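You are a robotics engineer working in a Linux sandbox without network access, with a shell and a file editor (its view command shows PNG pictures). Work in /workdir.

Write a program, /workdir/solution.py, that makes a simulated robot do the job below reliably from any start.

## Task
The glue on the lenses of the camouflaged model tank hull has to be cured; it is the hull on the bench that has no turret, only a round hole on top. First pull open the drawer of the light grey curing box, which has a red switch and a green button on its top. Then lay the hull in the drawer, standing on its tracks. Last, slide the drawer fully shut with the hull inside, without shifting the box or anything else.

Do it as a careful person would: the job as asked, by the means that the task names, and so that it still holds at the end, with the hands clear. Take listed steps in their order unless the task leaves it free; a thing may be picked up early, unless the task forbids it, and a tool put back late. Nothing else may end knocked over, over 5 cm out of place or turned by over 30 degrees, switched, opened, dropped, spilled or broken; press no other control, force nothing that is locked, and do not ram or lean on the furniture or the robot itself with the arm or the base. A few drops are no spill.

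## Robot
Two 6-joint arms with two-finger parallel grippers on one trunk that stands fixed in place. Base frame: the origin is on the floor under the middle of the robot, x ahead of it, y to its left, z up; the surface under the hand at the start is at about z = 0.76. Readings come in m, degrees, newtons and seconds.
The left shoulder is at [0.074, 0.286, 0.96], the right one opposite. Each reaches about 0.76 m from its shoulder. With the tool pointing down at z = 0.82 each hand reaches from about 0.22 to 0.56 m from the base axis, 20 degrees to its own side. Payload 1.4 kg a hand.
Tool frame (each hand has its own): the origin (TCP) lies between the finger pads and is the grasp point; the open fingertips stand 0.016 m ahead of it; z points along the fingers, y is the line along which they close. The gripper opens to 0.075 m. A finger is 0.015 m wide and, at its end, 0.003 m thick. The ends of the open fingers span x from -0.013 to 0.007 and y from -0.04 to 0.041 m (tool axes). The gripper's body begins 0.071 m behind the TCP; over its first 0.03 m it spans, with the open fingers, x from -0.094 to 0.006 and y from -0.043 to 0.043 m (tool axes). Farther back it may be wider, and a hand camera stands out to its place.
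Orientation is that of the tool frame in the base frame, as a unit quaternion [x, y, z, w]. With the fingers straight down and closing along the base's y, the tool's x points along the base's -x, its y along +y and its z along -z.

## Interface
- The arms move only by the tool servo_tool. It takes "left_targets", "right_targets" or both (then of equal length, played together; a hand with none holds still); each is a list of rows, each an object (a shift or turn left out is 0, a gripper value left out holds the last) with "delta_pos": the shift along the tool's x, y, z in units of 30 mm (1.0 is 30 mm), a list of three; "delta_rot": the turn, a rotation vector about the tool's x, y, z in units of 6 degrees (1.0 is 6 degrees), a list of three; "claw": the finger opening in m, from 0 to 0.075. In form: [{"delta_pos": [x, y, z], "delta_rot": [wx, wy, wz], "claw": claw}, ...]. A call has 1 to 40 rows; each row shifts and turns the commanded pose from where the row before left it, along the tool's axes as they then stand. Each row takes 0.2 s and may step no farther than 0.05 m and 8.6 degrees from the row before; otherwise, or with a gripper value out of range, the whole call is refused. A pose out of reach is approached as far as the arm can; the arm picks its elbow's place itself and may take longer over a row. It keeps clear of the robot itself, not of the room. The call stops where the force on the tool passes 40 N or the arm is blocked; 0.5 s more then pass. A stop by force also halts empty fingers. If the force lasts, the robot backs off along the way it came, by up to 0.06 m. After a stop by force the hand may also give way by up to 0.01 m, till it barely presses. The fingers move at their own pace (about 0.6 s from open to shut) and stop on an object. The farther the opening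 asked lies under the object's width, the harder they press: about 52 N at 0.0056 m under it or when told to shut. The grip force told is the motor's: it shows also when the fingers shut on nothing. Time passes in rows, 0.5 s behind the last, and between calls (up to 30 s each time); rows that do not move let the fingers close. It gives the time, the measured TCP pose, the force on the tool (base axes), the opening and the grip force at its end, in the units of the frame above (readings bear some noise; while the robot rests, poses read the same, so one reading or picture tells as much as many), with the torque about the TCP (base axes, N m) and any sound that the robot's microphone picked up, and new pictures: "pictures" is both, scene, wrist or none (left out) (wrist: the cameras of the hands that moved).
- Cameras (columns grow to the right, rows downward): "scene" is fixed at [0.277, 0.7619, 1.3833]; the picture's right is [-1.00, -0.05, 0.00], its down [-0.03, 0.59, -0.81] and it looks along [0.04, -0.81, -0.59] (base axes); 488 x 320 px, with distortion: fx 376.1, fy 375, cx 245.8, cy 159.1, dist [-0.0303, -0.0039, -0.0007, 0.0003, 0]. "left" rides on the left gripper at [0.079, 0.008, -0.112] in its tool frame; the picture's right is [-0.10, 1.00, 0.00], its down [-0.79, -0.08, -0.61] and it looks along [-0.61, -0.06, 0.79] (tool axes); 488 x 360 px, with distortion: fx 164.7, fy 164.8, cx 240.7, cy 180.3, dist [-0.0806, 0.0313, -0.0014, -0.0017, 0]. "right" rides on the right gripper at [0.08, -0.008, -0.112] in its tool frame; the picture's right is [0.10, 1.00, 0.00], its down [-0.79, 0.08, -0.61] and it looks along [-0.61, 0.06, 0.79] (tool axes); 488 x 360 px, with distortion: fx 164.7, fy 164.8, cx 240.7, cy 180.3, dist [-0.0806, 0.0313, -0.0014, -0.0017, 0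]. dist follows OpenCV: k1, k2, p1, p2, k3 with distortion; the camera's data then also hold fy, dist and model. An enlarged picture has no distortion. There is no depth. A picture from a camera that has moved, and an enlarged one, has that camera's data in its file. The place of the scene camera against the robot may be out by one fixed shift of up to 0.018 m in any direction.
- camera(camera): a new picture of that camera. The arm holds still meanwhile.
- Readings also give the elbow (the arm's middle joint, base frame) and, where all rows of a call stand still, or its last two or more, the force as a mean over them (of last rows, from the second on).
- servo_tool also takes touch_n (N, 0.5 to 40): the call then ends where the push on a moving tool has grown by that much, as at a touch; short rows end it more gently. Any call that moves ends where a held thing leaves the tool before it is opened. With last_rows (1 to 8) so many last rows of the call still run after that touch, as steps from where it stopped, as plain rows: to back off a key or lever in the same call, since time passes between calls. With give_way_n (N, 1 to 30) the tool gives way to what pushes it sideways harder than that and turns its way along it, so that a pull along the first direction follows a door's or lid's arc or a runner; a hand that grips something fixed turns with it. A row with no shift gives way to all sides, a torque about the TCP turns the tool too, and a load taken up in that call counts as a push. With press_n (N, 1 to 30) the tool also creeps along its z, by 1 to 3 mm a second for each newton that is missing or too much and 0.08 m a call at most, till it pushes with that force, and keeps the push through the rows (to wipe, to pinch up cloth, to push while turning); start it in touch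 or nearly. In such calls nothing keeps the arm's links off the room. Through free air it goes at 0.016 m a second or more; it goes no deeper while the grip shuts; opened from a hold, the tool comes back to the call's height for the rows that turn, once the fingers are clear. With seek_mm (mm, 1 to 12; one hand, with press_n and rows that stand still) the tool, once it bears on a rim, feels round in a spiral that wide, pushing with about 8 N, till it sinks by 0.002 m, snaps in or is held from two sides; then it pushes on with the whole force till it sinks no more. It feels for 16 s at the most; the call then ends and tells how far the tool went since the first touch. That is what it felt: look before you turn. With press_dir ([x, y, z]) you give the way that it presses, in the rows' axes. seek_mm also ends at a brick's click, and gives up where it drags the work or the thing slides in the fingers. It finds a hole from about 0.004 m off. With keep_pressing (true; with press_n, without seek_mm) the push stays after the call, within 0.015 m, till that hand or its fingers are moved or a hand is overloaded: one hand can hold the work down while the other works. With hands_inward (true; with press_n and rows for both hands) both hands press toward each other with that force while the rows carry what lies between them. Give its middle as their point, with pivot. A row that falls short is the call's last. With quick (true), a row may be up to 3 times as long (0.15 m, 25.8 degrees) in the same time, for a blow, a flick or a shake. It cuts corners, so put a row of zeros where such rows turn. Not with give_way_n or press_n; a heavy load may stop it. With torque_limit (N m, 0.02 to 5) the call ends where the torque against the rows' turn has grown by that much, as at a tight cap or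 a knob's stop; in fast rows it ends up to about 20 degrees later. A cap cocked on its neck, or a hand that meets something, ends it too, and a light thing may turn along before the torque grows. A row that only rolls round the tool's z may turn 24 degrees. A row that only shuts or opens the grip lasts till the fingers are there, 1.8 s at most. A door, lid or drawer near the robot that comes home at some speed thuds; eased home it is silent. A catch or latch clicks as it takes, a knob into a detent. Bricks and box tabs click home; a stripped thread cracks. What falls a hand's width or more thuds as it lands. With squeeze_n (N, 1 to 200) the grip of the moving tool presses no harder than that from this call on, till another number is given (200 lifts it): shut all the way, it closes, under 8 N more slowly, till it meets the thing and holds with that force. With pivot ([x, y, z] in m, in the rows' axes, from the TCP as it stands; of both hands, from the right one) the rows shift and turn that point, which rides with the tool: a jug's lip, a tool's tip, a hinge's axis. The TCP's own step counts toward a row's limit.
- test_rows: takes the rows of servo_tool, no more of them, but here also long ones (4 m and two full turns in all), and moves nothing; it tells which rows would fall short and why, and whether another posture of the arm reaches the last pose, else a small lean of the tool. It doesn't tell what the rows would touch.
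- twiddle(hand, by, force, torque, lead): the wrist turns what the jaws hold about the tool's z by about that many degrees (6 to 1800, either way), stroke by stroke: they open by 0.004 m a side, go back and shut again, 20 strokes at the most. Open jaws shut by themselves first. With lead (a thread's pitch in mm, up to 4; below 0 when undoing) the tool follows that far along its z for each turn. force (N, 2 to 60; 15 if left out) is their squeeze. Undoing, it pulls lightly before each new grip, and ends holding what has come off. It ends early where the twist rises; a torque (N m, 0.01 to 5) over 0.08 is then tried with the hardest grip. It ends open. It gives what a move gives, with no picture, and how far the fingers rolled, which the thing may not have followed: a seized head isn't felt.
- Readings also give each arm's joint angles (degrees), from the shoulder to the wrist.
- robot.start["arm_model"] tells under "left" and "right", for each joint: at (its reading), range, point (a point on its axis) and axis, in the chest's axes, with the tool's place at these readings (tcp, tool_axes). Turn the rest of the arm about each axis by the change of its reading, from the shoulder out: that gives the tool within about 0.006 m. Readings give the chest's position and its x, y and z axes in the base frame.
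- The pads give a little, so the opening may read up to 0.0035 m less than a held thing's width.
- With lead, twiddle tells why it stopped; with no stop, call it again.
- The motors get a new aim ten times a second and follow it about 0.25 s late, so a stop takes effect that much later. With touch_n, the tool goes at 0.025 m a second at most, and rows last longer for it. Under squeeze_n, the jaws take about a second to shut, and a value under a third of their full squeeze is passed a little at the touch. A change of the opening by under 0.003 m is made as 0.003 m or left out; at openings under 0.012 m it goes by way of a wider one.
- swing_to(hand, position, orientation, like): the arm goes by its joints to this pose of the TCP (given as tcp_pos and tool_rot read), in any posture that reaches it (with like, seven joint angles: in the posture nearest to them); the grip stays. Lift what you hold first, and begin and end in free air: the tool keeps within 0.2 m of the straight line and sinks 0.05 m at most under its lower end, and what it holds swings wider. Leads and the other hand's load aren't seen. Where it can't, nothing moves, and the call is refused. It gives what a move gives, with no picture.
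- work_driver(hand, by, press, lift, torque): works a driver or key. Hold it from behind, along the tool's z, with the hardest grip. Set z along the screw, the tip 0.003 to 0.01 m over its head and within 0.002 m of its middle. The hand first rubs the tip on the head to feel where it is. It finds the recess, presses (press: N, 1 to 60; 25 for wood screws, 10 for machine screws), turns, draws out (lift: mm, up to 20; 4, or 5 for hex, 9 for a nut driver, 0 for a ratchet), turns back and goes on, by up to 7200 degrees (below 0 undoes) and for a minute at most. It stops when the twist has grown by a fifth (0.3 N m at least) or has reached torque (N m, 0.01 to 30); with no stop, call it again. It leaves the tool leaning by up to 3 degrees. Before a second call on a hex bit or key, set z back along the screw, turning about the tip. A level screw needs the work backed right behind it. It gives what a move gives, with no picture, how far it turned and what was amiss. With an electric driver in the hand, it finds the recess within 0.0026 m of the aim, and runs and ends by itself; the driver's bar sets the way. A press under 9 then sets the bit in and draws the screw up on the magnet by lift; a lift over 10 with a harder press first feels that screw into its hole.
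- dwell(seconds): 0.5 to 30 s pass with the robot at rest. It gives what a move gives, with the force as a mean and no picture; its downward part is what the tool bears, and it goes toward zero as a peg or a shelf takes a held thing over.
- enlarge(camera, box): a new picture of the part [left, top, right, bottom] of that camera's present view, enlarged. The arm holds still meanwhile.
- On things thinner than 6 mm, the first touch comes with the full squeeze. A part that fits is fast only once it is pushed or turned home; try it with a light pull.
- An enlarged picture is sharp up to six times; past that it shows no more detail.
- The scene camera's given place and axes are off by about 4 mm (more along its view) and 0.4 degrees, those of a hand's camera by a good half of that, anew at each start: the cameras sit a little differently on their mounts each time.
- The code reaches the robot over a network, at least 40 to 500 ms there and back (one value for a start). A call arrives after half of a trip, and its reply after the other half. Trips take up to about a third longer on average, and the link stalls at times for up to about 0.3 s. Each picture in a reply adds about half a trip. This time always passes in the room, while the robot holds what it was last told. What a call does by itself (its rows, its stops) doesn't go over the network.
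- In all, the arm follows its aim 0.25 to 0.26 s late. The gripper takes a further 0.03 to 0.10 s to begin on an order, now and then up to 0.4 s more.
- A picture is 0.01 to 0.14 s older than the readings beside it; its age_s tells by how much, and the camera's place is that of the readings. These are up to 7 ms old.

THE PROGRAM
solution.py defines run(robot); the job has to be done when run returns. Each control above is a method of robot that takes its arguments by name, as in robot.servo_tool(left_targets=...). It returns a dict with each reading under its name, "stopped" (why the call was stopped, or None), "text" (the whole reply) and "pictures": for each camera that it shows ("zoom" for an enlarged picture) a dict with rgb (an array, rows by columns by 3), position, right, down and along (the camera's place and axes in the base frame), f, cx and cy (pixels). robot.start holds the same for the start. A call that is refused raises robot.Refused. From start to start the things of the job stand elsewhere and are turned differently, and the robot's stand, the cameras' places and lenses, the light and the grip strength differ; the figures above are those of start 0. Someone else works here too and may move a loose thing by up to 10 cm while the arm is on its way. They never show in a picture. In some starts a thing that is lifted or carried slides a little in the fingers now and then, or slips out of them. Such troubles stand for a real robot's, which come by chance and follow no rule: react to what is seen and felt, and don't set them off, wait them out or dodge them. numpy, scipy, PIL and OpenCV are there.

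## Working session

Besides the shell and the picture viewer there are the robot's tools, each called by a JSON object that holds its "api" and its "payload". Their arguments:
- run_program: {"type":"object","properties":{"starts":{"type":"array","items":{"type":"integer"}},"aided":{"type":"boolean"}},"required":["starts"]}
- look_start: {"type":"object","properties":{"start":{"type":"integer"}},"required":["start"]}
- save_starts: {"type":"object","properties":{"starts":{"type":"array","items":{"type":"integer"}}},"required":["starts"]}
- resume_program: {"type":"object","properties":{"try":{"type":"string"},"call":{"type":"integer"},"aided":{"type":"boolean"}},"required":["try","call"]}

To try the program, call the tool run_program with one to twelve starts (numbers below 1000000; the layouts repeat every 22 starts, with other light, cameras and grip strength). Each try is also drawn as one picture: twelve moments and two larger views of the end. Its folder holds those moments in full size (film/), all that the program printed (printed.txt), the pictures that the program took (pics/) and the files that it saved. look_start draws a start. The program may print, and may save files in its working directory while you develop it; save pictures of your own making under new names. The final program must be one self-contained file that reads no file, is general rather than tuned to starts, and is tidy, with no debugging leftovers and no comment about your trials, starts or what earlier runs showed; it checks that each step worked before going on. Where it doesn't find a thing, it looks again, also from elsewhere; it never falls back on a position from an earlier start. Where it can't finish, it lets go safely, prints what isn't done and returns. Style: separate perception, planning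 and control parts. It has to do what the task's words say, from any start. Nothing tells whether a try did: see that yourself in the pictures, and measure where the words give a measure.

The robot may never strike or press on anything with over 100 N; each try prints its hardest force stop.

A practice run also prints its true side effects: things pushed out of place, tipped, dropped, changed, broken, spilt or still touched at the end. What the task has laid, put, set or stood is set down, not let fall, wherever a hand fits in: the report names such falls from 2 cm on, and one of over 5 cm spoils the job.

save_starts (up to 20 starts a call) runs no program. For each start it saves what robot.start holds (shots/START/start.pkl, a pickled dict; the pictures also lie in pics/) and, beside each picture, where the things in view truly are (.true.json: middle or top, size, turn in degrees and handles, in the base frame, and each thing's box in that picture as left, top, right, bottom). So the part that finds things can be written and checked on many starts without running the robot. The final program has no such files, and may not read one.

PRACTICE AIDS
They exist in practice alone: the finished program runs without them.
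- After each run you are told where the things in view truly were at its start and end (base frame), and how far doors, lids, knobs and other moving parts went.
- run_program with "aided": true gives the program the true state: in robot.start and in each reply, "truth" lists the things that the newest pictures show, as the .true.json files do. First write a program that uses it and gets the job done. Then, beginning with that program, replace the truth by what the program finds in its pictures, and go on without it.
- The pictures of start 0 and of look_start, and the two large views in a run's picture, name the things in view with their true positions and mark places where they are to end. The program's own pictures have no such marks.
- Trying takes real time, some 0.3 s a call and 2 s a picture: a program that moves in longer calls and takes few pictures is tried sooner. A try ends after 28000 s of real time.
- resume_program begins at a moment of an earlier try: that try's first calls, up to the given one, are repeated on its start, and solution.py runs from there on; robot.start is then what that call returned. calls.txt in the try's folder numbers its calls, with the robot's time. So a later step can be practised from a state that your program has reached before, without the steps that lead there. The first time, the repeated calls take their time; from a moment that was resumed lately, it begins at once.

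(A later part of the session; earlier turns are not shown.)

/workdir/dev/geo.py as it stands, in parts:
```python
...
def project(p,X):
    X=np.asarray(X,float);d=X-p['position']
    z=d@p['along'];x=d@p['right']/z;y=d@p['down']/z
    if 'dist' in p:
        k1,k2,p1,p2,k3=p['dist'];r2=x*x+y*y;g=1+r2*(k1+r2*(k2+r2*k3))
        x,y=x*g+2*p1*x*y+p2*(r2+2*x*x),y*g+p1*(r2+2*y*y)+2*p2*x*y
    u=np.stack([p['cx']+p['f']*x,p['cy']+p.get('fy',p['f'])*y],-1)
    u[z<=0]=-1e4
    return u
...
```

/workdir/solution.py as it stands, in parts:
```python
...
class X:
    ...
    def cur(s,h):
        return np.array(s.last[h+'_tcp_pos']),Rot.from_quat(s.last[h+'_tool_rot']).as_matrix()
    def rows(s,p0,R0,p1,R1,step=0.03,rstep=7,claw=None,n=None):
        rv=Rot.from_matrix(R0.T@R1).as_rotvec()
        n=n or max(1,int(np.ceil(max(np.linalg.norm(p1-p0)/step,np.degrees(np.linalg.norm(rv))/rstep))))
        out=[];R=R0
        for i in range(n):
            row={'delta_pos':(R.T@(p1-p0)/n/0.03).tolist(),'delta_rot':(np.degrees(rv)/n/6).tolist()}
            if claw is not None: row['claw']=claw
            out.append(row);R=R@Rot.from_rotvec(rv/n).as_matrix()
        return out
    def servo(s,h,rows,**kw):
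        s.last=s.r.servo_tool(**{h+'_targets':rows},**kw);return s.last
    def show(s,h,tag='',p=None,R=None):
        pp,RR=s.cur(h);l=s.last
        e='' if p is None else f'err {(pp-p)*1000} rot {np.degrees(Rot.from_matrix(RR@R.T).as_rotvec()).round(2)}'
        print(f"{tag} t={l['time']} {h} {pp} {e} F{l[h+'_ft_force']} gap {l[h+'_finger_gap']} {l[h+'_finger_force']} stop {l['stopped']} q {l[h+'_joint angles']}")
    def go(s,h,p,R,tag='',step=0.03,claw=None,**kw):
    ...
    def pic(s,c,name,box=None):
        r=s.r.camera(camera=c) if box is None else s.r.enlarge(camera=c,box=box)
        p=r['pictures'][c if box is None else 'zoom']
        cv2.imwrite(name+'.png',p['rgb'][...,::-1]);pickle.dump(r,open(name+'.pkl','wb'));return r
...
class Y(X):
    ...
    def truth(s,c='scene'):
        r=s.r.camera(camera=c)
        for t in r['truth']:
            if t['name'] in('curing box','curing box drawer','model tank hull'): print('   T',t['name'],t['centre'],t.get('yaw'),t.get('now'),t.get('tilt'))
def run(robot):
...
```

```bash
cd /workdir; d=$(ls -d runs/* | tail -1); echo $d; grep -v "^left\|^right\|^chest" $d/printed.txt | sed 's/ q \[.*//' | cut -c1-190
```

```text
runs/006_start0
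above t=3.2 right [ 0.5181 -0.2312  0.9312] err [ 0.1 -1.2  5.2] rot [ 0.08 -0.57 -0.16] F[2.5, 0.7, 1.6] gap 0.0279 0.1 stop None
above t=4.4 right [ 0.5197 -0.2303  0.855 ] err [ 1.7 -0.3  9. ] rot [ 0.32 -1.13 -0.16] F[-0.4, -1.4, 3.3] gap 0.0279 0.0 stop None
dwell t=7.9 right [ 0.5195 -0.2307  0.8549] err [ 1.5 -0.7  8.9] rot [ 0.32 -1.13 -0.32] F[-0.3, -0.8, 0.5] gap 0.0279 0.0 stop None
corr t=8.9 right [ 0.5178 -0.2309  0.8474] err [ 0.85 -1.39  7.63] rot [ 0.16 -0.81 -0.16] F[-3.1, -0.5, 0.9] gap 0.0279 0.0 stop None
    -> [-0.2 -0.9  1.4]
corr t=9.9 right [ 0.5176 -0.2303  0.8459] err [ 0.51 -1.42  7.11] rot [ 0.24 -0.57 -0.16] F[-3.2, -1.4, 0.4] gap 0.0279 0.1 stop None
    -> [-0.4 -0.3 -0.1]
corr t=10.9 right [ 0.5171 -0.2305  0.8442] err [-0.27 -1.83  5.34] rot [ 0.08 -0.41 -0.16] F[-5.1, -1.2, 0.8] gap 0.0279 0.1 stop None
    -> [-0.9 -0.5 -1.8]
corr t=11.8 right [ 0.5175 -0.2304  0.8442] err [-0.5  -2.08  4.08] rot [ 0.08 -0.41 -0.16] F[-6.9, -1.5, 0.0] gap 0.0279 0.2 stop None
    -> [-0.5 -0.4 -1.8]
lower t=14.1 right [ 0.52   -0.2302  0.8136] err [ 2.  -0.2 12.6] rot [ 0.32 -0.81 -0.16] F[-0.6, 0.5, 4.0] gap 0.0279 0.1 stop None
shut t=16.9 right [ 0.5208 -0.2304  0.8052] err [ 2.8 -0.4  4.2] rot [ 0.24 -0.41  2.11] F[-0.5, -0.2, 1.6] gap 0.009 23.2 stop None
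pull 0.015 t=18.4 right [ 0.5186 -0.2294  0.8044] err [15.6  0.6  3.4] rot [ 0.65 -2.92  2.27] F[0.5, -0.9, 0.2] gap 0.0088 22.5 stop None
      T [([0.599, -0.23, 0.782], None, 0.0002), ([0.65, -0.23, 0.812], -90.0, None)] [] {}
pull 0.02 t=19.5 right [ 0.5184 -0.2291  0.8045] err [20.4  0.9  3.5] rot [ 0.73 -3.81  2.35] F[9.2, 0.7, 0.3] gap 0.0088 23.9 stop None
      T [([0.599, -0.23, 0.782], None, 0.0004), ([0.65, -0.23, 0.812], -90.0, None)] [] {}
pull 0.025 t=20.6 right [ 0.5169 -0.2292  0.8044] err [23.9  0.8  3.4] rot [ 0.73 -4.46  2.51] F[11.7, 1.5, -0.6] gap 0.0088 22.4 stop None
      T [([0.596, -0.23, 0.782], None, 0.003), ([0.65, -0.23, 0.812], -90.0, None)] [] {}
pull 0.03 t=21.7 right [ 0.5014 -0.2298  0.8048] err [13.4  0.2  3.8] rot [ 0.08 -2.35  2.51] F[6.4, 0.4, 1.4] gap 0.0088 22.2 stop None
      T [([0.58, -0.23, 0.782], None, 0.0187), ([0.65, -0.23, 0.812], -90.0, None)] [] {}
pull 0.14 t=26.8 right [ 0.3893 -0.2305  0.8043] err [11.3 -0.5  3.3] rot [-0.24 -1.54  2.51] F[4.4, -0.7, 2.3] gap 0.0088 22.3 stop None
      T [([0.468, -0.23, 0.782], None, 0.131), ([0.65, -0.23, 0.813], -90.0, None)] [] {}
pull 0.16 t=28.5 right [ 0.3701 -0.2306  0.8044] err [12.1 -0.6  3.4] rot [-0.16 -1.94  2.43] F[5.3, -0.3, 1.5] gap 0.0088 22.2 stop None
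      T [([0.449, -0.23, 0.782], None, 0.15), ([0.65, -0.23, 0.812], -90.0, None)] [] {}
pull 0.17 t=29.9 right [ 0.3685 -0.229   0.8041] err [20.5  1.   3.1] rot [ 0.16 -3.73  2.19] F[5.7, 0.5, -0.2] gap 0.0088 22.5 stop None
      T [([0.448, -0.229, 0.782], None, 0.15), ([0.649, -0.231, 0.812], -91.0, None)] [] {}
pull 0.18 t=31.1 right [ 0.3663 -0.2264  0.8039] err [28.3  3.6  2.9] rot [ 0.73 -5.43  1.86] F[9.2, -0.2, 0.6] gap 0.0088 22.0 stop None
      T [([0.447, -0.227, 0.782], None, 0.15), ([0.648, -0.231, 0.812], -91.0, None)] [] {}
pull 0.19 t=32.5 right [ 0.3597 -0.2243  0.8033] err [31.7  5.7  2.3] rot [ 1.14 -6.33  1.54] F[7.6, 0.4, -0.6] gap 0.0088 22.6 stop None
      T [([0.44, -0.225, 0.782], None, 0.15), ([0.641, -0.231, 0.812], -92.0, None)] [] {}
pull 0.2 t=33.8 right [ 0.3516 -0.2232  0.8034] err [33.6  6.8  2.4] rot [ 1.3  -6.65  1.46] F[9.4, 0.1, -0.3] gap 0.0088 22.1 stop None
      T [([0.432, -0.224, 0.782], None, 0.15), ([0.633, -0.231, 0.812], -92.0, None)] [] {}
pull 0.21 t=34.9 right [ 0.3433 -0.2227  0.803 ] err [35.3  7.3  2. ] rot [ 1.46 -6.97  1.3 ] F[8.4, 0.3, -0.5] gap 0.0088 21.8 stop None
      T [([0.424, -0.224, 0.782], None, 0.15), ([0.624, -0.231, 0.812], -92.0, None)] [] {}
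075
push 0.05 t=42.0 right [ 0.4637 -0.2276  0.8046] err [-4.3  2.4  3.6] rot [0.32 0.65 0.81] F[-7.5, -1.2, 0.8] gap 0.0088 21.8 stop None
      T [([0.541, -0.228, 0.782], None, 0.0298), ([0.622, -0.231, 0.812], -92.0, None)] [] {}
push 0.02 t=43.9 right [ 0.4934 -0.2284  0.8046] err [-4.6  1.6  3.6] rot [0.08 0.57 0.81] F[-11.1, -2.1, 0.7] gap 0.0088 22.4 stop None
      T [([0.571, -0.229, 0.782], None, -0.0), ([0.622, -0.231, 0.812], -92.0, None)] ['heard: click'] {}
push 0.01 t=45.2 right [ 0.4939 -0.2284  0.8051] err [-14.1   1.6   4.1] rot [-0.41  2.84  0.81] F[-9.4, -1.3, 1.4] gap 0.0088 21.6 stop None
      T [([0.571, -0.229, 0.782], None, -0.0), ([0.622, -0.231, 0.812], -92.0, None)] [] {}
push 0.0 t=46.5 right [ 0.4945 -0.2285  0.8053] err [-23.5   1.5   4.3] rot [-0.97  4.86  0.73] F[-14.0, 0.1, 1.6] gap 0.0088 22.1 stop None
      T [([0.571, -0.229, 0.782], None, -0.0), ([0.622, -0.231, 0.812], -92.0, None)] [] {}
push -0.01 t=47.9 right [ 0.495  -0.2287  0.8056] err [-33.    1.3   4.6] rot [-1.14  6.98  0.73] F[-12.0, -0.6, 2.4] gap 0.0088 22.5 stop None
      T [([0.571, -0.229, 0.782], None, -0.0), ([0.622, -0.231, 0.812], -92.0, None)] [] {}
push -0.02 t=49.2 right [ 0.5031 -0.2279  0.8054] err [-34.9   2.1   4.4] rot [-0.81  7.62  0.41] F[-16.9, -1.6, 1.2] gap 0.0087 21.8 stop None
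      T [([0.579, -0.229, 0.782], None, -0.0), ([0.63, -0.232, 0.812], -93.0, None)] [] {}
push -0.03 t=50.6 right [ 0.5151 -0.228   0.8054] err [-32.9   2.    4.4] rot [-0.65  6.97 -0.16] F[-18.0, -2.4, 1.5] gap 0.0087 21.5 stop None
      T [([0.591, -0.231, 0.782], None, -0.0), ([0.642, -0.234, 0.812], -93.0, None)] [] {}
push -0.04 t=52.0 right [ 0.5226 -0.2279  0.8056] err [-35.4   2.1   4.6] rot [-0.57  7.7  -0.41] F[-16.8, -0.3, 1.7] gap 0.0087 21.2 stop None
      T [([0.598, -0.231, 0.782], None, -0.0), ([0.649, -0.234, 0.812], -94.0, None)] [] {}
push -0.05 t=53.3 right [ 0.5331 -0.2277  0.8058] err [-34.9   2.3   4.8] rot [-0.49  7.62 -0.73] F[-21.1, -1.9, 2.2] gap 0.0087 21.3 stop None
      T [([0.608, -0.231, 0.782], None, -0.0), ([0.659, -0.235, 0.812], -94.0, None)] [] {}
```

```bash
cd /workdir; cat > dev/aided.py <<'E'
import numpy as np, pickle, cv2
from scipy.spatial.transform import Rotation as Rot
np.set_printoptions(precision=1,suppress=True,linewidth=160)
LOG=open('log.txt','w')
def log(*a): print(*a,file=LOG,flush=True)
def att(h,t=0,lean=0):
    return Rot.from_euler('ZYX',[h,-t,lean],degrees=True).as_matrix()@np.diag([-1.,1,-1])
def angles(R):
    a=Rot.from_matrix(R@np.diag([-1.,1,-1])).as_euler('ZYX',degrees=True);return np.array([a[0],-a[1],a[2]])
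class Hand:
    def __init__(s,robot,name):
        s.r=robot;s.n=name;s.read(robot.start);s.aim=(s.pos,s.rot)
    def read(s,r):
        s.last=r;s.pos=np.array(r[s.n+'_tcp_pos']);s.rot=Rot.from_quat(r[s.n+'_tool_rot']).as_matrix();s.gap=r[s.n+'_finger_gap']
    def go(s,p,R,step=0.03,claw=None,still=0,tag='',**kw):
        p0,R0=s.aim;a0=angles(R0);a1=angles(R)
        n=max(1,int(np.ceil(max(np.linalg.norm(p-p0)/step,np.linalg.norm(a1-a0)/7))))
        rows=[];pp,RR=p0,R0
        for i in range(1,n+1):
            q=p0+(p-p0)*i/n;Q=att(*(a0+(a1-a0)*i/n))
            rows.append({'delta_pos':(RR.T@(q-pp)/0.03).tolist(),'delta_rot':(Rot.from_matrix(RR.T@Q).as_rotvec(degrees=True)/6).tolist()});pp,RR=q,Q
        if claw is not None: rows[0]['claw']=claw
        rows+=[{}]*still
        for i in range(0,len(rows),40):
            s.read(s.r.servo_tool(**{s.n+'_targets':rows[i:i+40]},**kw))
            if s.last['stopped']: break
        s.aim=(p,R) if not s.last['stopped'] else (s.pos,s.rot)
        l=s.last
        log(f"{tag:10s} t={l['time']} {s.n} {s.pos*1000} lag {(s.pos-p)*1000} {Rot.from_matrix(s.rot@R.T).as_rotvec(degrees=True)} F{l[s.n+'_ft_force']} gap {s.gap} {l[s.n+'_finger_force']} {l['stopped'] or ''} {[x for x in l['text'].splitlines() if 'heard' in x] or ''}")
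    def rel(s,p,R,gain=1,**kw):
        dR=Rot.from_rotvec(gain*Rot.from_matrix(R@s.rot.T).as_rotvec()).as_matrix()
        s.go(s.aim[0]+gain*(p-s.pos),dR@s.aim[1],**kw)
    def settle(s,p,R,tol=0.002):
        for i in range(4):
            if np.linalg.norm(p-s.pos)<tol: break
            s.rel(p,R,0.8,tag='  settle')
    def claw(s,c,**kw): s.go(*s.aim,claw=c,tag='claw',**kw)
def find(truth,name): return next((t for t in truth if t['name']==name),None)
def run(robot):
    L=Hand(robot,'left');R=Hand(robot,'right');T={t['name']:t for t in robot.start['truth']}
    def pic(h,name,at=None,half=90):
        r=robot.camera(camera=h.n if h else 'scene');p=r['pictures'][h.n if h else 'scene']
        for t in r['truth']: T[t['name']]=t
        out={'pic':p,'truth':r['truth'],'T':dict(T),'pos':h and h.pos,'rot':h and h.rot}
        if at is not None:
            d=at-p['position'];u=p['cx']+p['f']*(d@p['right'])/(d@p['along']);v=p['cy']+p['f']*(d@p['down'])/(d@p['along'])
            hv=half*360/488;u=np.clip(u,half,488-half);v=np.clip(v,hv,p['rgb'].shape[0]-hv)
            out['zoom']=robot.enlarge(camera=h.n if h else 'scene',box=[int(u-half),int(v-hv),int(u+half),int(v+hv)])['pictures']['zoom']
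        pickle.dump(out,open(name+'.pkl','wb'))
        hl=find(r['truth'],'model tank hull');log('   PIC',name,hl and (hl['centre'],hl['yaw'],hl['tilt']),T['curing box drawer']['now'],T['curing box drawer']['centre'])
    hd=np.array(T['curing box drawer']['handles'][0])
    pic(None,'S0',hd+[0.08,0,0.03],60)
    L.go(np.array([0.36,0.33,1.0]),att(0,15),tag='survey');pic(L,'L1',np.array(T['model tank hull']['centre']),90)
    R.go(np.array([0.42,-0.23,0.98]),att(0,30),tag='survey');pic(R,'R1',hd+[0.03,0,0.02],90)
    R.go(hd+[-0.03,0,0.14],att(0,25),tag='front');pic(R,'R1b',hd+[0.03,0,0.02],100)
    G=att(90,0,12)
    R.go(hd+[0,0,0.12],G,claw=0.03,tag='over');R.go(hd+[-0.01,0,0.05],G,tag='pre');R.settle(hd+[-0.01,0,0.05],G);pic(R,'R2',hd,130)
    R.rel(hd+[0,0,0.003],G,step=0.008,tag='down');R.settle(hd+[0,0,0.003],G,0.003)
    R.claw(0.0,squeeze_n=8);shut=R.pos.copy();R.claw(0.014)
    R.go(R.aim[0]+[-0.12,0,0],R.aim[1],step=0.008,tag='pull')
    for i in range(3):
        d=0.142-(shut[0]-R.pos[0])
        if d<0.003: break
        R.go(R.aim[0]+[-d,0,0],R.aim[1],step=0.008,tag='pull')
    R.go(R.aim[0]+[0.009,0,0],R.aim[1],tag='relax');opened=R.pos.copy()
    R.claw(0.026);R.go(opened+[-0.015,0,0.08],G,step=0.015,tag='up')
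    R.go(hd+[-0.10,0.04,0.17],att(0,5),claw=0.075,tag='look');pic(R,'R3',hd+[-0.08,0.06,0],150)
    R.go(np.array([0.33,-0.33,0.98]),att(0,0),tag='park')
    def pick(H,tilt,name,pref):
        for k,up in enumerate((0.11,0.045)):
            t=T['model tank hull'];c=np.array(t['centre']);hh=(t['yaw']+90-pref+90)%180-90+pref
            g=np.array([c[0],c[1],0.782]);A=att(hh,tilt)
            H.go(g+[0,0,up],A,claw=0.075,tag='above')
            if k: H.settle(g+[0,0,up],A)
            pic(H,name+str(k),c,100)
        H.rel(g+[0,0,0.012],A,step=0.008,tag='down');H.settle(g+[0,0,0.012],A)
        H.rel(g+[0,0,-0.02],A,step=0.003,touch_n=4,tag='touch')
        H.go(*H.aim,tag='still')
        pic(H,name+'t',c,100)
        H.claw(0.0,squeeze_n=25);z=H.pos[2];pic(H,name+'g')
        H.go(H.pos+[0,0,0.085],A,step=0.015,tag='lift');pic(H,name+'h',H.pos,100)
        return z
    def put(H,p,A,name):
        H.go(p+[0,0,0.07],A,tag='carry',step=0.02)
        H.go(p+[0,0,0.025],A,step=0.01,tag='lower');H.settle(p+[0,0,0.025],A);pic(H,name+'a',p,130)
        H.rel(p+[0,0,-0.015],A,step=0.003,touch_n=4,tag='touch');pic(H,name+'b')
        H.claw(0.068);H.go(H.pos+[0,0,0.11],A,step=0.015,tag='up');pic(H,name+'c',p,100)
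    z=pick(L,20,'LP',0)
    put(L,np.array([hd[0]-0.16,hd[1]+0.15,z]),att(-50,20),'LS')
    L.go(np.array([0.33,0.25,0.95]),att(0,10),tag='park')
    R.go(np.array([hd[0]-0.16,hd[1]+0.13,0.97]),att(100,0),tag='via')
    z=pick(R,0,'RP',125)
    R.go(R.aim[0]+[0,0,0.025],R.aim[1],tag='higher')
    p=np.array([hd[0]-0.04,hd[1],z+0.009])
    R.go(p+[0,0,0.10],att(90),tag='carry',step=0.02);pic(R,'RT',p,150)
    put(R,p,att(90),'RS')
    R.go(opened+[-0.01,0,0.10],G,claw=0.03,tag='over');R.go(opened+[-0.01,0,0.05],G,tag='pre');R.settle(opened+[-0.01,0,0.05],G);pic(R,'R8',opened,130)
    R.rel(opened,G,step=0.008,tag='down');R.claw(0.0,squeeze_n=8);R.claw(0.014)
    R.go(R.aim[0]+[shut[0]-R.pos[0]-0.015,0,0],R.aim[1],step=0.008,tag='push')
    for i in range(8):
        R.go(R.aim[0]+[0.005,0,0],R.aim[1],step=0.003,tag='push')
        if 'click' in R.last['text']: break
    R.go(R.pos,G,tag='relax');R.claw(0.026);R.go(R.pos+[-0.012,0,0.1],G,step=0.015,tag='up')
    R.go(hd+[-0.03,0,0.14],att(0,25),claw=0.075,tag='front');pic(R,'R9',hd+[0.03,0,0.02],100)
E
cp dev/aided.py solution.py; python3 -c "
exec(open('dev/aided.py').read().replace(\"LOG=open('log.txt','w')\",''))
print(att(90,0,12)[:,2]*100, att(0,20)[:,2]*100, angles(att(130,20,5)))"
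```

```text
[-20.8   0.  -97.8] [ 34.2   0.  -94. ] [130.  20.   5.]
```

```bash
cd /workdir; sed -i 's/G=att(90,0,12)/G=att(90,0,-12)/' dev/aided.py; cp dev/aided.py solution.py
```

```text
(no output)
```

{"api": "run_program", "payload": {"starts": [4], "aided": true}}

```text
start 4: the program ran to its end; ended at 138 s after 121 calls; force stops 1, the hardest at 40 N; side effects: none; picture: runs/007_start4/film.png
truly, at the start (base frame, m): curing box drawer middle [0.649, -0.28, 0.782], slid to 0.0 (shut 0.0, open 0.15); model tank hull middle [0.405, 0.294, 0.771], turned 174.0 degrees; black tweezers leaf middle [0.372, 0.02, 0.764], turned to -0.0 degrees (shut 0.0, open 2.0); black tweezers middle [0.377, 0.028, 0.764], turned 82.0 degrees; taped glue stand middle [0.477, 0.111, 0.779], turned -97.0 degrees; holographic foil sheet middle [0.495, 0.009, 0.76], its own corners [[0.432, 0.035, 0.76], [0.449, -0.042, 0.765], [0.558, -0.018, 0.76], [0.541, 0.06, 0.76]], 100% lying open; small parts tin middle [0.53, 0.084, 0.769], turned -90.0 degrees; used foil sheet middle [0.51, -0.062, 0.76], its own corners [[0.459, -0.043, 0.76], [0.473, -0.101, 0.76], [0.56, -0.081, 0.76], [0.547, -0.022, 0.76]], 100% lying open; foil snippet middle [0.566, 0.158, 0.76], its own corners [[0.558, 0.167, 0.76], [0.556, 0.151, 0.76], [0.574, 0.149, 0.76], [0.576, 0.165, 0.76]], 100% lying open; curing box power switch middle [0.645, -0.215, 0.866], turned to 8.0 degrees (shut 8.0, open -8.0); curing box cord middle [0.517, -0.474, 0.775]; curing box start button middle [0.645, -0.34, 0.867], slid to -0.0 (shut 0.0, open 0.004); foil offcut middle [0.608, 0.151, 0.76], its own corners [[0.58, 0.191, 0.76], [0.589, 0.107, 0.76], [0.633, 0.111, 0.76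], [0.635, 0.197, 0.76]], 100% lying open
truly, at the end (base frame, m): curing box drawer middle [0.657, -0.28, 0.782], slid to 0.0 (shut 0.0, open 0.15); model tank hull middle [0.484, 0.296, 0.771], turned -173.0 degrees; curing box start button middle [0.652, -0.34, 0.867], slid to -0.0 (shut 0.0, open 0.004); curing box power switch middle [0.653, -0.215, 0.866], turned to 8.0 degrees (shut 8.0, open -8.0); curing box middle [0.708, -0.281, 0.812], turned -91.0 degrees; taped glue stand middle [0.477, 0.111, 0.779], turned -97.0 degrees; curing box cord middle [0.521, -0.473, 0.775]; black tweezers leaf middle [0.372, 0.02, 0.764], turned to -0.0 degrees (shut 0.0, open 2.0); black tweezers middle [0.377, 0.028, 0.764], turned 82.0 degrees; used foil sheet middle [0.51, -0.062, 0.76], its own corners [[0.459, -0.043, 0.76], [0.473, -0.101, 0.76], [0.56, -0.081, 0.76], [0.547, -0.022, 0.76]], 100% lying open; model hatch middle [0.515, 0.092, 0.765], turned -40.0 degrees; model hatch middle [0.527, 0.098, 0.765], turned 40.0 degrees; model stowage box middle [0.515, 0.08, 0.766], turned -61.0 degrees; model hatch middle [0.524, 0.088, 0.765], turned 7.0 degrees; foil snippet middle [0.566, 0.158, 0.76], its own corners [[0.558, 0.167, 0.76], [0.556, 0.151, 0.76], [0.574, 0.149, 0.76], [0.576, 0.165, 0.76]], 100% lying open; fume fan cord middle [0.615, -0.507, 0.779]
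truly, parts that move: curing box drawer slides from 0 (shut) to 150 (open) mm: 0 at the start, 0 to 140 on the way, 0 at the end; black tweezers leaf turns from 0 (shut) to 2 (open) degrees: -0 at the start, -0 to -0 on the way, -0 at the end; curing box power switch turns from 8 (shut) to -8 (open) degrees: 8 at the start, 8 to 8 on the way, 8 at the end; curing box start button slides from 0 (shut) to 4 (open) mm: -0 at the start, -0 to -0 on the way, -0 at the end; fume fan switch turns from 8 (shut) to -8 (open) degrees: 8 at the start, 8 to 8 on the way, 8 at the end; fan rotor turns from 0 (shut) to 360 (open) degrees: 0 at the start, 0 to 0 on the way, 0 at the end
```

```bash
cd /workdir; d=$(ls -d runs/* | tail -1); echo $d; cat $d/log.txt | sed 's/  */ /g; s/\[ /[/g; s/ F\[[^,]*,[^,]*,/ Fz/' | cut -c1-170
```

```text
runs/007_start4
 PIC S0 ([0.405, 0.294, 0.771], 174.0, 0) 0.0 [0.649, -0.28, 0.782]
survey t=3.1 left [356.7 328.7 1001.9] lag [-3.3 -1.3 1.9] [0.1 0.1 0. ] Fz -2.6] gap 0.075 0.0 
 PIC L1 ([0.405, 0.294, 0.771], 174.0, 0) 0.0 [0.649, -0.28, 0.782]
survey t=5.3 right [421.9 -228.9 985.3] lag [1.9 1.1 5.3] [0.3 -0.3 0.1] Fz 3.4] gap 0.075 0.1 
 PIC R1 ([0.405, 0.294, 0.771], 174.0, 0) 0.0 [0.649, -0.28, 0.782]
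front t=7.5 right [536.2 -279. 947.6] lag [-1.8 1. 1.6] [-0. -0.3 0.1] Fz -3.9] gap 0.075 0.0 
 PIC R1b ([0.405, 0.294, 0.771], 174.0, 0) 0.0 [0.649, -0.28, 0.782]
over t=11.4 right [566.5 -281.3 918. ] lag [-1.5 -1.3 -8. ] [0.3 1.2 -0.5] Fz -1.2] gap 0.0295 0.1 
pre t=12.7 right [562.7 -278.3 862.3] lag [4.7 1.7 6.3] [0.5 -0.7 -0.1] Fz 2.1] gap 0.0295 0.0 
 settle t=13.5 right [556.5 -279.6 855. ] lag [2.3 1.8 4. ] [0.4 -0.2 -0.2] Fz 0.6] gap 0.0295 0.1 
 PIC R2 ([0.405, 0.294, 0.771], 174.0, 0) 0.0 [0.649, -0.28, 0.782]
down t=15.9 right [566.7 -279.4 812.4] lag [1. 2.4 7.4] [0.3 -0.3 -0. ] Fz 1.1] gap 0.0295 0.1 
 settle t=16.8 right [565.3 -280.1 806.5] lag [-1.5 2.1 4.3] [0.1 0.3 0.2] Fz 0.2] gap 0.0295 0.1 
 settle t=17.8 right [568.2 -279.7 807.2] lag [-0.7 2.5 3. ] [0.2 0. 0.1] Fz 1.6] gap 0.0295 0.0 
claw t=20.0 right [570.2 -280.4 807.5] lag [1.3 1.8 3.3] [-0.2 -0.3 1.1] Fz 0.5] gap 0.009 18.7 
claw t=20.9 right [569.5 -280.2 807.5] lag [0.6 2. 3.3] [-0.1 -0.2 0.6] Fz -0.1] gap 0.014 0.0 
pull t=24.6 right [454.9 -282.7 803.8] lag [6. -0.5 -0.4] [0.2 -0.6 0.4] Fz -0.7] gap 0.0141 0.3 
pull t=26.0 right [428.5 -282.9 804.1] lag [6.3 -0.7 -0.1] [-0.1 -0.7 0.4] Fz -1.0] gap 0.0141 0.2 
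relax t=26.9 right [432. -282.4 807. ] lag [0.8 -0.2 2.8] [-0.2 -0.3 0.3] Fz -0.1] gap 0.014 0.1 
claw t=28.0 right [432. -282.3 806.7] lag [0.8 -0.1 2.5] [-0.1 -0.3 -0.1] Fz 0.5] gap 0.026 0.0 
up t=29.9 right [416.5 -284.5 881. ] lag [-0.5 -2.1 -6. ] [-0.6 0.7 -0.1] Fz -2.4] gap 0.026 0.0 
look t=33.1 right [467.3 -239.4 978. ] lag [-0.7 0.6 2. ] [-0.2 -0. 0.3] Fz -4.0] gap 0.075 0.1 
 PIC R3 ([0.405, 0.294, 0.771], 174.0, 0) 0.14 [0.509, -0.28, 0.782]
park t=35.5 right [333.9 -328.9 981.8] lag [3.9 1.1 1.8] [-0.2 -0.3 0.1] Fz 0.5] gap 0.075 0.1 
above t=38.8 left [402.8 295.5 893.2] lag [-2.2 1.5 1.2] [-0.5 -0.3 -0.1] Fz -0.8] gap 0.075 0.1 
 PIC LP0 ([0.405, 0.294, 0.771], 174.0, 0) 0.14 [0.509, -0.28, 0.782]
above t=40.6 left [406.7 292.8 830. ] lag [1.7 -1.2 3. ] [-0.5 -0.6 -0.2] Fz 2.3] gap 0.075 0.1 
 settle t=41.5 left [404.6 293.6 827.3] lag [1. -1.4 2.7] [-0.3 -0.5 -0. ] Fz 0.5] gap 0.075 0.0 
 PIC LP1 ([0.484, 0.296, 0.771], -173.0, 0) 0.14 [0.509, -0.28, 0.782]
down t=43.6 left [406. 294.3 794.5] lag [2. -1.1 3.2] [-0.2 -0.5 0.2] Fz 1.9] gap 0.075 0.0 
touch t=45.8 left [404.7 295. 782.7] lag [1.7 -0.1 23.9] [-0.1 -0.4 0.3] Fz 0.8] gap 0.075 0.1 stopped in row 8 (left hand): the force on the tool changed by as much as w
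still t=46.6 left [403.9 294.9 782.4] lag [-0.8 -0.1 -0.3] [0. 0. 0.] Fz 0.1] gap 0.075 0.0 
 PIC LPt ([0.484, 0.296, 0.771], -173.0, 0) 0.14 [0.509, -0.28, 0.782]
claw t=50.8 left [403.2 295.2 782.4] lag [-1.5 0.2 -0.3] [0. 0.4 -0.2] Fz -0.5] gap 0.0 28.6 
 PIC LPg ([0.484, 0.296, 0.771], -173.0, 0) 0.14 [0.509, -0.28, 0.782]
lift t=52.9 left [399.7 295.7 860.8] lag [-3.5 0.5 -6.6] [0.2 1.1 0. ] Fz -2.9] gap 0.0 28.4 
 PIC LPh ([0.484, 0.296, 0.771], -173.0, 0) 0.14 [0.509, -0.28, 0.782]
carry t=58.5 left [406.2 -126. 852.1] lag [-1.8 4. -0.3] [-0.2 -0.1 0.4] Fz -2.8] gap 0.0 28.4 
lower t=60.2 left [408.2 -130.7 811.5] lag [0.2 -0.7 4.1] [-0.3 -0.2 0.2] Fz 1.6] gap 0.0 28.9 
 settle t=61.0 left [406.7 -128.5 805.9] lag [-1.1 0.9 1.8] [-0.1 0.2 0.5] Fz 0.3] gap 0.0 28.7 
 settle t=61.9 left [408. -130. 806.6] lag [-0.9 0.6 1.3] [-0.1 0.2 0.2] Fz 0.4] gap 0.0 28.7 
 PIC LSa ([0.484, 0.296, 0.771], -173.0, 0) 0.14 [0.509, -0.28, 0.782]
touch t=63.5 left [406.9 -129.8 804.7] lag [-2. 0.8 38.6] [0.1 0.3 -0.1] Fz 0.0] gap 0.0 28.8 stopped in row 2 (left hand): the force on the tool changed by as much as wa
 PIC LSb ([0.484, 0.296, 0.771], -173.0, 0) 0.14 [0.509, -0.28, 0.782]
claw t=65.0 left [406.4 -130.1 804.4] lag [-0.5 -0.3 -0.3] [-0.1 0.3 -0.2] Fz 0.0] gap 0.0678 0.1 
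up t=66.9 left [406.3 -128.9 880. ] lag [-0.1 1.2 -34.4] [-0.1 0.1 -0.4] Fz 0.1] gap 0.0678 0.1 
 PIC LSc ([0.484, 0.296, 0.771], -173.0, 0) 0.14 [0.509, -0.28, 0.782]
park t=70.7 left [334.4 252.4 916. ] lag [4.4 2.4 -34. ] [0.2 -0.2 -0.2] Fz 0.5] gap 0.0678 0.0 
via t=74.3 right [409.2 -150.3 970.9] lag [1.2 -0.3 0.9] [-0.1 -0.5 -0.3] Fz 0.7] gap 0.075 0.1 
above t=75.8 right [424.6 -48.9 959.9] lag [-59.4 -344.9 67.9] [0.5 -1.2 2.8] Fz 0.9] gap 0.075 0.1 
 PIC RP0 ([0.484, 0.296, 0.771], -173.0, 0) 0.14 [0.509, -0.28, 0.782]
above t=77.6 right [427.6 -45.5 891.3] lag [-56.4 -341.5 64.3] [0.5 -1.2 2.6] Fz 1.0] gap 0.075 0.1 
 settle t=78.9 right [433.2 11.6 871.5] lag [-95.9 -557.6 95.9] [-0.2 -0.7 4.4] Fz 0.6] gap 0.075 0.1 
 settle t=79.8 right [435.5 16.4 876.1] lag [-134.3 -780.3 136.1] [0.6 -1.9 6.2] Fz 2.2] gap 0.075 0.0 
 settle t=80.6 right [434.7 18.5 872.6] lag [-173.9 -1001.9 171.9] [0.9 -2.5 8.1] Fz 1.0] gap 0.075 0.1 
 settle t=81.5 right [434.3 21.5 870.6] lag [-213.7 -1220.9 206.4] [1.5 -3.4 10. ] Fz 0.6] gap 0.075 0.0 
 PIC RP1 ([0.484, 0.296, 0.771], -173.0, 0) 0.14 [0.509, -0.28, 0.782]
down t=82.9 right [434.2 25.4 869.1] lag [-263.5 -1491.5 281.5] [2.7 -5.2 11.9] Fz -0.3] gap 0.075 0.1 
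 settle t=83.8 right [431.9 26.4 869.4] lag [-305.6 -1707. 341.9] [3.6 -6.1 13.5] Fz -0.5] gap 0.075 0.1 
 settle t=84.6 right [432.3 30.9 868.6] lag [-346.9 -1918.2 401.4] [4.7 -7.6 15. ] Fz -0.1] gap 0.075 0.0 
 settle t=85.5 right [430.6 32.3 868. ] lag [-390. -2128.8 460.5] [5.9 -8.8 16.6] Fz -0.9] gap 0.075 0.1 
 settle t=86.4 right [429.9 34.4 868.4] lag [-433.4 -2337.7 520.1] [7.2 -10.4 18.2] Fz 1.0] gap 0.075 0.1 
touch t=88.1 right [421.4 34.3 844.9] lag [-496. -2599.4 603. ] [7.1 -9.7 20.2] Fz -2.1] gap 0.075 0.1 stopped in row 4 (right hand): the force on the tool changed by as 
still t=89.0 right [421.9 34.7 845.9] lag [0.5 0.4 1. ] [0. -0.2 0. ] Fz -1.0] gap 0.075 0.0 
 PIC RPt ([0.484, 0.296, 0.771], -173.0, 0) 0.14 [0.509, -0.28, 0.782]
claw t=93.2 right [423.9 36.9 856.5] lag [2.5 2.6 11.6] [1.1 -1.1 0. ] Fz -0.3] gap 0.0 27.3 
 PIC RPg ([0.484, 0.296, 0.771], -173.0, 0) 0.14 [0.509, -0.28, 0.782]
lift t=94.3 right [421.8 34.5 854.6] lag [-2.1 -2.4 -86.9] [0.1 -0.6 2. ] Fz -1.4] gap 0.0 27.1 
 PIC RPh ([0.484, 0.296, 0.771], -173.0, 0) 0.14 [0.509, -0.28, 0.782]
higher t=95.7 right [420.8 32.6 857.6] lag [-3.1 -4.3 -108.9] [-0.2 -0.3 2. ] Fz -1.1] gap 0.0 27.2 
carry t=99.8 right [535.6 -276.2 867. ] lag [7.6 3.8 -98.5] [1.1 -1.3 1.9] Fz -1.1] gap 0.0 27.7 
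 PIC RT ([0.484, 0.296, 0.771], -173.0, 0) 0.102 [0.547, -0.28, 0.782]
carry t=101.6 right [539.7 -275.6 840.9] lag [11.7 4.4 -94.6] [1.2 -1.7 1.9] Fz 1.2] gap 0.0 27.5 
lower t=103.2 right [539.7 -274.8 795.1] lag [11.7 5.2 -95.4] [1.2 -1.7 1.9] Fz 2.0] gap 0.0 27.2 
 settle t=104.5 right [523.5 -281.8 858.1] lag [4.9 2.4 -108.7] [0.7 -0.2 2.4] Fz -2.8] gap 0.0 27.3 
 settle t=105.4 right [524.9 -280.7 881.5] lag [2.7 2. -111.2] [0.5 0.4 2.4] Fz -2.8] gap 0.0 27.2 
 settle t=106.3 right [528.9 -280.3 891.9] lag [4.2 1.9 -108. ] [0.5 0.1 2.2] Fz -0.4] gap 0.0 27.4 
 PIC RSa ([0.484, 0.296, 0.771], -173.0, 0) 0.102 [0.547, -0.28, 0.782]
touch t=107.9 right [530.9 -279.8 891.1] lag [7.1 2.1 -67.4] [0.5 -0.6 2. ] Fz 1.4] gap 0.0 27.2 stopped in row 2 (right hand): the force on the tool changed by as much a
 PIC RSb ([0.484, 0.296, 0.771], -173.0, 0) 0.102 [0.547, -0.28, 0.782]
claw t=109.5 right [529.8 -280.1 887.3] lag [-1.1 -0.3 -3.8] [0. 0. 0.] Fz 1.0] gap 0.0678 0.0 
up t=111.1 right [528.6 -280.2 933.8] lag [-1.2 -0.1 -63.5] [-0.1 0.2 -0.1] Fz 0.6] gap 0.0678 0.1 
 PIC RSc ([0.484, 0.296, 0.771], -173.0, 0) 0.102 [0.547, -0.28, 0.782]
over t=113.4 right [416.4 -285.6 843.5] lag [-5.6 -3.2 -63.5] [0.2 0.6 -0.1] Fz -2.4] gap 0.03 0.0 
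pre t=114.5 right [425.8 -283.4 805.6] lag [3.8 -1. -51.4] [0.5 -1.5 -0.1] Fz 2.4] gap 0.03 0.1 
 settle t=115.5 right [417.9 -284.4 838.1] lag [-1.1 -2.8 -60. ] [0.2 -0.7 -0.2] Fz -3.4] gap 0.03 0.2 
 settle t=116.4 right [421.8 -280.9 852.8] lag [-0.4 -0.9 -60.4] [0. -0.1 -0.1] Fz -4.3] gap 0.03 0.1 
 settle t=117.3 right [423.5 -280.6 858.7] lag [1.1 0.6 -57.9] [0.1 -0.7 -0.1] Fz -0.1] gap 0.03 0.0 
 settle t=118.2 right [423. -281.8 859.4] lag [1.8 0.8 -55.8] [0.1 -1. -0.3] Fz -0.6] gap 0.03 0.1 
 PIC R8 ([0.484, 0.296, 0.771], -173.0, 0) 0.102 [0.547, -0.28, 0.782]
down t=120.8 right [433.7 -282.8 813.7] lag [3.5 0.4 -49.1] [0. -1.9 -0.5] Fz 2.1] gap 0.03 0.1 
claw t=123.0 right [433. -283.1 812. ] lag [2.8 0.1 -50.8] [0.1 -1.5 -0.2] Fz 1.4] gap 0.0 0.0 
claw t=124.1 right [433. -283.1 812. ] lag [2.8 0.1 -50.8] [0.1 -1.5 -0.2] Fz 0.3] gap 0.014 0.0 
push t=128.0 right [547. -281.9 808.8] lag [-5.4 1.3 -54. ] [0.1 0.3 -0.3] Fz -0.4] gap 0.0139 0.1 
push t=129.1 right [554.4 -281.5 810.6] lag [-3. 1.7 -52.2] [0.1 -0.2 -0.3] Fz -0.1] gap 0.0139 0.0 ['heard: click']
relax t=130.4 right [554.4 -279.6 771.1] lag [0. 1.9 -39.5] [0.1 -0.1 -0.2] Fz 0.6] gap 0.014 0.1 stopped in row 2 (right hand): the force on the tool passed its limit at
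claw t=131.5 right [558.2 -279.5 773.1] lag [3.8 0.1 2. ] [-0.1 -0.7 0.6] Fz 0.2] gap 0.026 0.1 
up t=133.6 right [543.8 -281.4 863.9] lag [-2.4 -1.9 -9.2] [-0.1 0.9 -0. ] Fz -2.1] gap 0.026 0.1 
front t=137.2 right [539.1 -279.2 940.4] lag [1.1 0.8 -5.6] [0.1 0.6 0.5] Fz 1.3] gap 0.075 0.1 
 PIC R9 ([0.484, 0.296, 0.771], -173.0, 0) 0.0 [0.657, -0.28, 0.782]
```

```bash
cd /workdir; python3 - <<'E'
s=open('dev/aided.py').read()
a=s.index("    def go(s,p,R");b=s.index("def find(truth")
s=s[:a]+'''    def go(s,p,R,step=0.03,claw=None,still=0,tag='',**kw):
        p0,R0=s.pos,s.rot;R=R0 if R is None else R;a0=angles(R0);a1=angles(R)
        n=max(1,int(np.ceil(max(np.linalg.norm(p-p0)/step,np.linalg.norm(a1-a0)/7))))
        rows=[];pp,RR=p0,R0
        for i in range(1,n+1):
            q=p0+(p-p0)*i/n;Q=att(*(a0+(a1-a0)*i/n))
            rows.append({'delta_pos':(RR.T@(q-pp)/0.03).tolist(),'delta_rot':(Rot.from_matrix(RR.T@Q).as_rotvec(degrees=True)/6).tolist()});pp,RR=q,Q
        if claw is not None: rows[0]['claw']=claw
        rows+=[{}]*still
        for i in range(0,len(rows),40):
            s.read(s.r.servo_tool(**{s.n+'_targets':rows[i:i+40]},**kw))
            if s.last['stopped']: break
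        l=s.last
        log(f"{tag:10s} t={l['time']} {s.n} {s.pos*1000} err {(s.pos-p)*1000} {Rot.from_matrix(s.rot@R.T).as_rotvec(degrees=True)} Fz {l[s.n+'_ft_force'][2]} gap {s.gap} {l[s.n+'_finger_force']} {l['stopped'] or ''} {[x for x in l['text'].splitlines() if not x.startswith(('left_','right_','chest','time','left joints','right joints'))] or ''}")
        if l['stopped'] or np.linalg.norm(s.pos-p)>0.035: raise Stop()
    def shift(s,d,**kw): s.go(s.pos+d,None,**kw)
    def settle(s,p,R,tol=0.002):
        for i in range(4):
            if np.linalg.norm(p-s.pos)<tol: break
            s.go(p,R,tag='  settle')
    def claw(s,c,**kw): s.go(s.pos,None,claw=c,tag='claw',**kw)
class Stop(Exception): pass
'''+s[b:]
a=s.index("    G=att(90,0,-12)")
s=s[:a]+'''    G=att(90,0,-12)
    R.go(hd+[-0.02,0,0.10],G,claw=0.03,tag='over');R.go(hd+[-0.01,0,0.05],G,tag='pre');R.settle(hd+[-0.01,0,0.05],G);pic(R,'R2',hd,130)
    R.go(hd+[0,0,0.003],G,step=0.008,tag='down');R.settle(hd+[0,0,0.003],G,0.003)
    R.claw(0.0,squeeze_n=8);shut=R.pos.copy();R.claw(0.014)
    R.shift([-0.12,0,0],step=0.008,tag='pull')
    for i in range(3):
        d=0.142-(shut[0]-R.pos[0])
        if d<0.003: break
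        R.shift([-d,0,0],step=0.008,tag='pull')
    R.shift([0.006,0,0],tag='relax');opened=R.pos.copy()
    R.claw(0.026);R.go(opened+[-0.015,0,0.08],G,step=0.015,tag='up')
    R.go(hd+[-0.12,0.04,0.17],att(0,5),claw=0.075,tag='look');pic(R,'R3',hd+[-0.08,0.06,0],150)
    R.go(np.array([0.33,-0.33,0.98]),att(0,0),tag='park')
    def pick(H,tilt,name,pref):
        for attempt in range(3):
          for k,up in enumerate((0.11,0.045)):
            t=T['model tank hull'];c=np.array(t['centre']);hh=(t['yaw']+90-pref+90)%180-90+pref
            g=np.array([c[0],c[1],0.782]);A=att(hh,tilt)
            if attempt and not k: H.shift([0,0,0.05])
            H.go(g+[0,0,up],A,claw=0.075,tag='above')
            if k: H.settle(g+[0,0,up],A)
            pic(H,name+str(k)+'_'*attempt,c,100)
          if np.linalg.norm(c-T['model tank hull']['centre'])<0.003: break
        H.go(g+[0,0,0.012],A,step=0.008,tag='down');H.settle(g+[0,0,0.012],A)
        H.go(g+[0,0,-0.018],A,step=0.004,tag='feel');z0=H.pos[2]
        H.shift([0,0,-0.004],tag='feel')
        H.shift([0,0,0.018],step=0.006,tag='unload')
        for i in range(5):
            if H.pos[2]>z0+0.002: break
            H.shift([0,0,0.003],tag='raise')
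        pic(H,name+'t',c,100)
        H.claw(0.0,squeeze_n=25);z=H.pos[2];pic(H,name+'g')
        H.go(H.pos+[0,0,0.07],A,step=0.015,tag='lift');pic(H,name+'h',H.pos,100)
        return z
    def put(H,p,A,name):
        H.go(p+[0,0,0.065],A,tag='carry',step=0.02)
        H.go(p+[0,0,0.025],A,step=0.01,tag='lower');H.settle(p+[0,0,0.025],A);pic(H,name+'a',p,130)
        H.go(p+[0,0,-0.012],A,step=0.004,tag='feel');H.shift([0,0,-0.004],tag='feel');pic(H,name+'b')
        H.shift([0,0,0.012],step=0.006,tag='unload')
        H.claw(0.068);H.go(H.pos+[0,0,0.07],A,step=0.015,tag='up');pic(H,name+'c',p,100)
    z=pick(L,22,'LP',0)
    L.go(np.array([hd[0]-0.155,L.pos[1]-0.05,z+0.065]),att(-50,22),step=0.02,tag='lane')
    put(L,np.array([hd[0]-0.155,hd[1]+0.155,z]),att(-50,22),'LS')
    L.go(np.array([0.33,0.25,0.95]),att(0,10),tag='park')
    R.go(np.array([hd[0]-0.16,hd[1]+0.13,0.95]),att(100,0),tag='via')
    z=pick(R,0,'RP',125)
    R.shift([0,0,0.03],tag='higher')
    p=np.array([hd[0]-0.04,hd[1],z+0.009])
    R.go(p+[0,0,0.09],att(90),tag='carry',step=0.02);pic(R,'RT',p,150)
    put(R,p,att(90),'RS')
    R.shift([0,0,0.03],tag='higher')
    R.go(opened+[-0.01,0,0.09],G,claw=0.03,tag='over');R.go(opened+[-0.01,0,0.05],G,tag='pre');R.settle(opened+[-0.01,0,0.05],G);pic(R,'R8',opened,130)
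    R.go(opened,G,step=0.008,tag='down');R.claw(0.0,squeeze_n=8);R.claw(0.014)
    R.shift([shut[0]-R.pos[0]-0.015,0,0],step=0.008,tag='push')
    for i in range(8):
        R.shift([0.005,0,0],step=0.003,tag='push')
        if 'click' in R.last['text']: break
    R.shift([-0.005,0,0],tag='relax');R.claw(0.026);R.go(R.pos+[-0.015,0,0.09],G,step=0.015,tag='up')
    R.go(hd+[-0.03,0,0.14],att(0,25),claw=0.075,tag='front');pic(R,'R9',hd+[0.03,0,0.02],100)
_run=run
def run(robot):
    try: _run(robot)
    except Stop: print('STOPPED')
'''
open('dev/aided.py','w').write(s)
E
cp dev/aided.py solution.py
```

```text
(no output)
```

{"api": "run_program", "payload": {"starts": [4], "aided": true}}

```text
start 4: the program ran to its end; ended at 148 s after 127 calls; force stops 0; side effects: none; picture: runs/008_start4/film.png
truly, at the start (base frame, m): curing box drawer middle [0.649, -0.28, 0.782], slid to 0.0 (shut 0.0, open 0.15); model tank hull middle [0.405, 0.294, 0.771], turned 174.0 degrees; black tweezers leaf middle [0.372, 0.02, 0.764], turned to -0.0 degrees (shut 0.0, open 2.0); black tweezers middle [0.377, 0.028, 0.764], turned 82.0 degrees; taped glue stand middle [0.477, 0.111, 0.779], turned -97.0 degrees; holographic foil sheet middle [0.495, 0.009, 0.76], its own corners [[0.432, 0.035, 0.76], [0.449, -0.042, 0.765], [0.558, -0.018, 0.76], [0.541, 0.06, 0.76]], 100% lying open; small parts tin middle [0.53, 0.084, 0.769], turned -90.0 degrees; used foil sheet middle [0.51, -0.062, 0.76], its own corners [[0.459, -0.043, 0.76], [0.473, -0.101, 0.76], [0.56, -0.081, 0.76], [0.547, -0.022, 0.76]], 100% lying open; foil snippet middle [0.566, 0.158, 0.76], its own corners [[0.558, 0.167, 0.76], [0.556, 0.151, 0.76], [0.574, 0.149, 0.76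], [0.576, 0.165, 0.76]], 100% lying open; curing box power switch middle [0.645, -0.215, 0.866], turned to 8.0 degrees (shut 8.0, open -8.0); curing box cord middle [0.517, -0.474, 0.775]; curing box start button middle [0.645, -0.34, 0.867], slid to -0.0 (shut 0.0, open 0.004); foil offcut middle [0.608, 0.151, 0.76], its own corners [[0.58, 0.191, 0.76], [0.589, 0.107, 0.76], [0.633, 0.111, 0.76], [0.635, 0.197, 0.76]], 100% lying open
truly, at the end (base frame, m): curing box drawer middle [0.649, -0.28, 0.782], slid to -0.0 (shut 0.0, open 0.15); model tank hull middle [0.667, -0.288, 0.783], turned -2.0 degrees; curing box power switch middle [0.645, -0.215, 0.866], turned to 8.0 degrees (shut 8.0, open -8.0); curing box start button middle [0.645, -0.34, 0.867], slid to -0.0 (shut 0.0, open 0.004); curing box middle [0.7, -0.28, 0.812], turned -90.0 degrees; taped glue stand middle [0.477, 0.111, 0.779], turned -97.0 degrees; curing box cord middle [0.517, -0.474, 0.775]; used foil sheet middle [0.51, -0.062, 0.76], its own corners [[0.459, -0.043, 0.76], [0.473, -0.101, 0.76], [0.56, -0.081, 0.76], [0.547, -0.022, 0.76]], 100% lying open; black tweezers leaf middle [0.372, 0.02, 0.764], turned to -0.0 degrees (shut 0.0, open 2.0); black tweezers middle [0.377, 0.028, 0.764], turned 82.0 degrees; fume fan cord middle [0.615, -0.507, 0.779]; pen pot middle [0.75, -0.105, 0.809], turned -90.0 degrees; foil snippet middle [0.566, 0.158, 0.76], its own corners [[0.558, 0.167, 0.76], [0.556, 0.151, 0.76], [0.574, 0.149, 0.76], [0.576, 0.165, 0.76]], 100% lying open; model hatch middle [0.538, 0.098, 0.765], turned -83.0 degrees; model stowage box middle [0.533, 0.09, 0.766], turned 5.0 degrees; small parts tin middle [0.53, 0.084, 0.769], turned -90.0 degrees
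truly, parts that move: curing box drawer slides from 0 (shut) to 150 (open) mm: 0 at the start, 0 to 139.2 on the way, -0 at the end; black tweezers leaf turns from 0 (shut) to 2 (open) degrees: -0 at the start, -0 to -0 on the way, -0 at the end; curing box power switch turns from 8 (shut) to -8 (open) degrees: 8 at the start, 8 to 8 on the way, 8 at the end; curing box start button slides from 0 (shut) to 4 (open) mm: -0 at the start, -0 to -0 on the way, -0 at the end; fume fan switch turns from 8 (shut) to -8 (open) degrees: 8 at the start, 8 to 8 on the way, 8 at the end; fan rotor turns from 0 (shut) to 360 (open) degrees: 0 at the start, 0 to 0 on the way, 0 at the end
```

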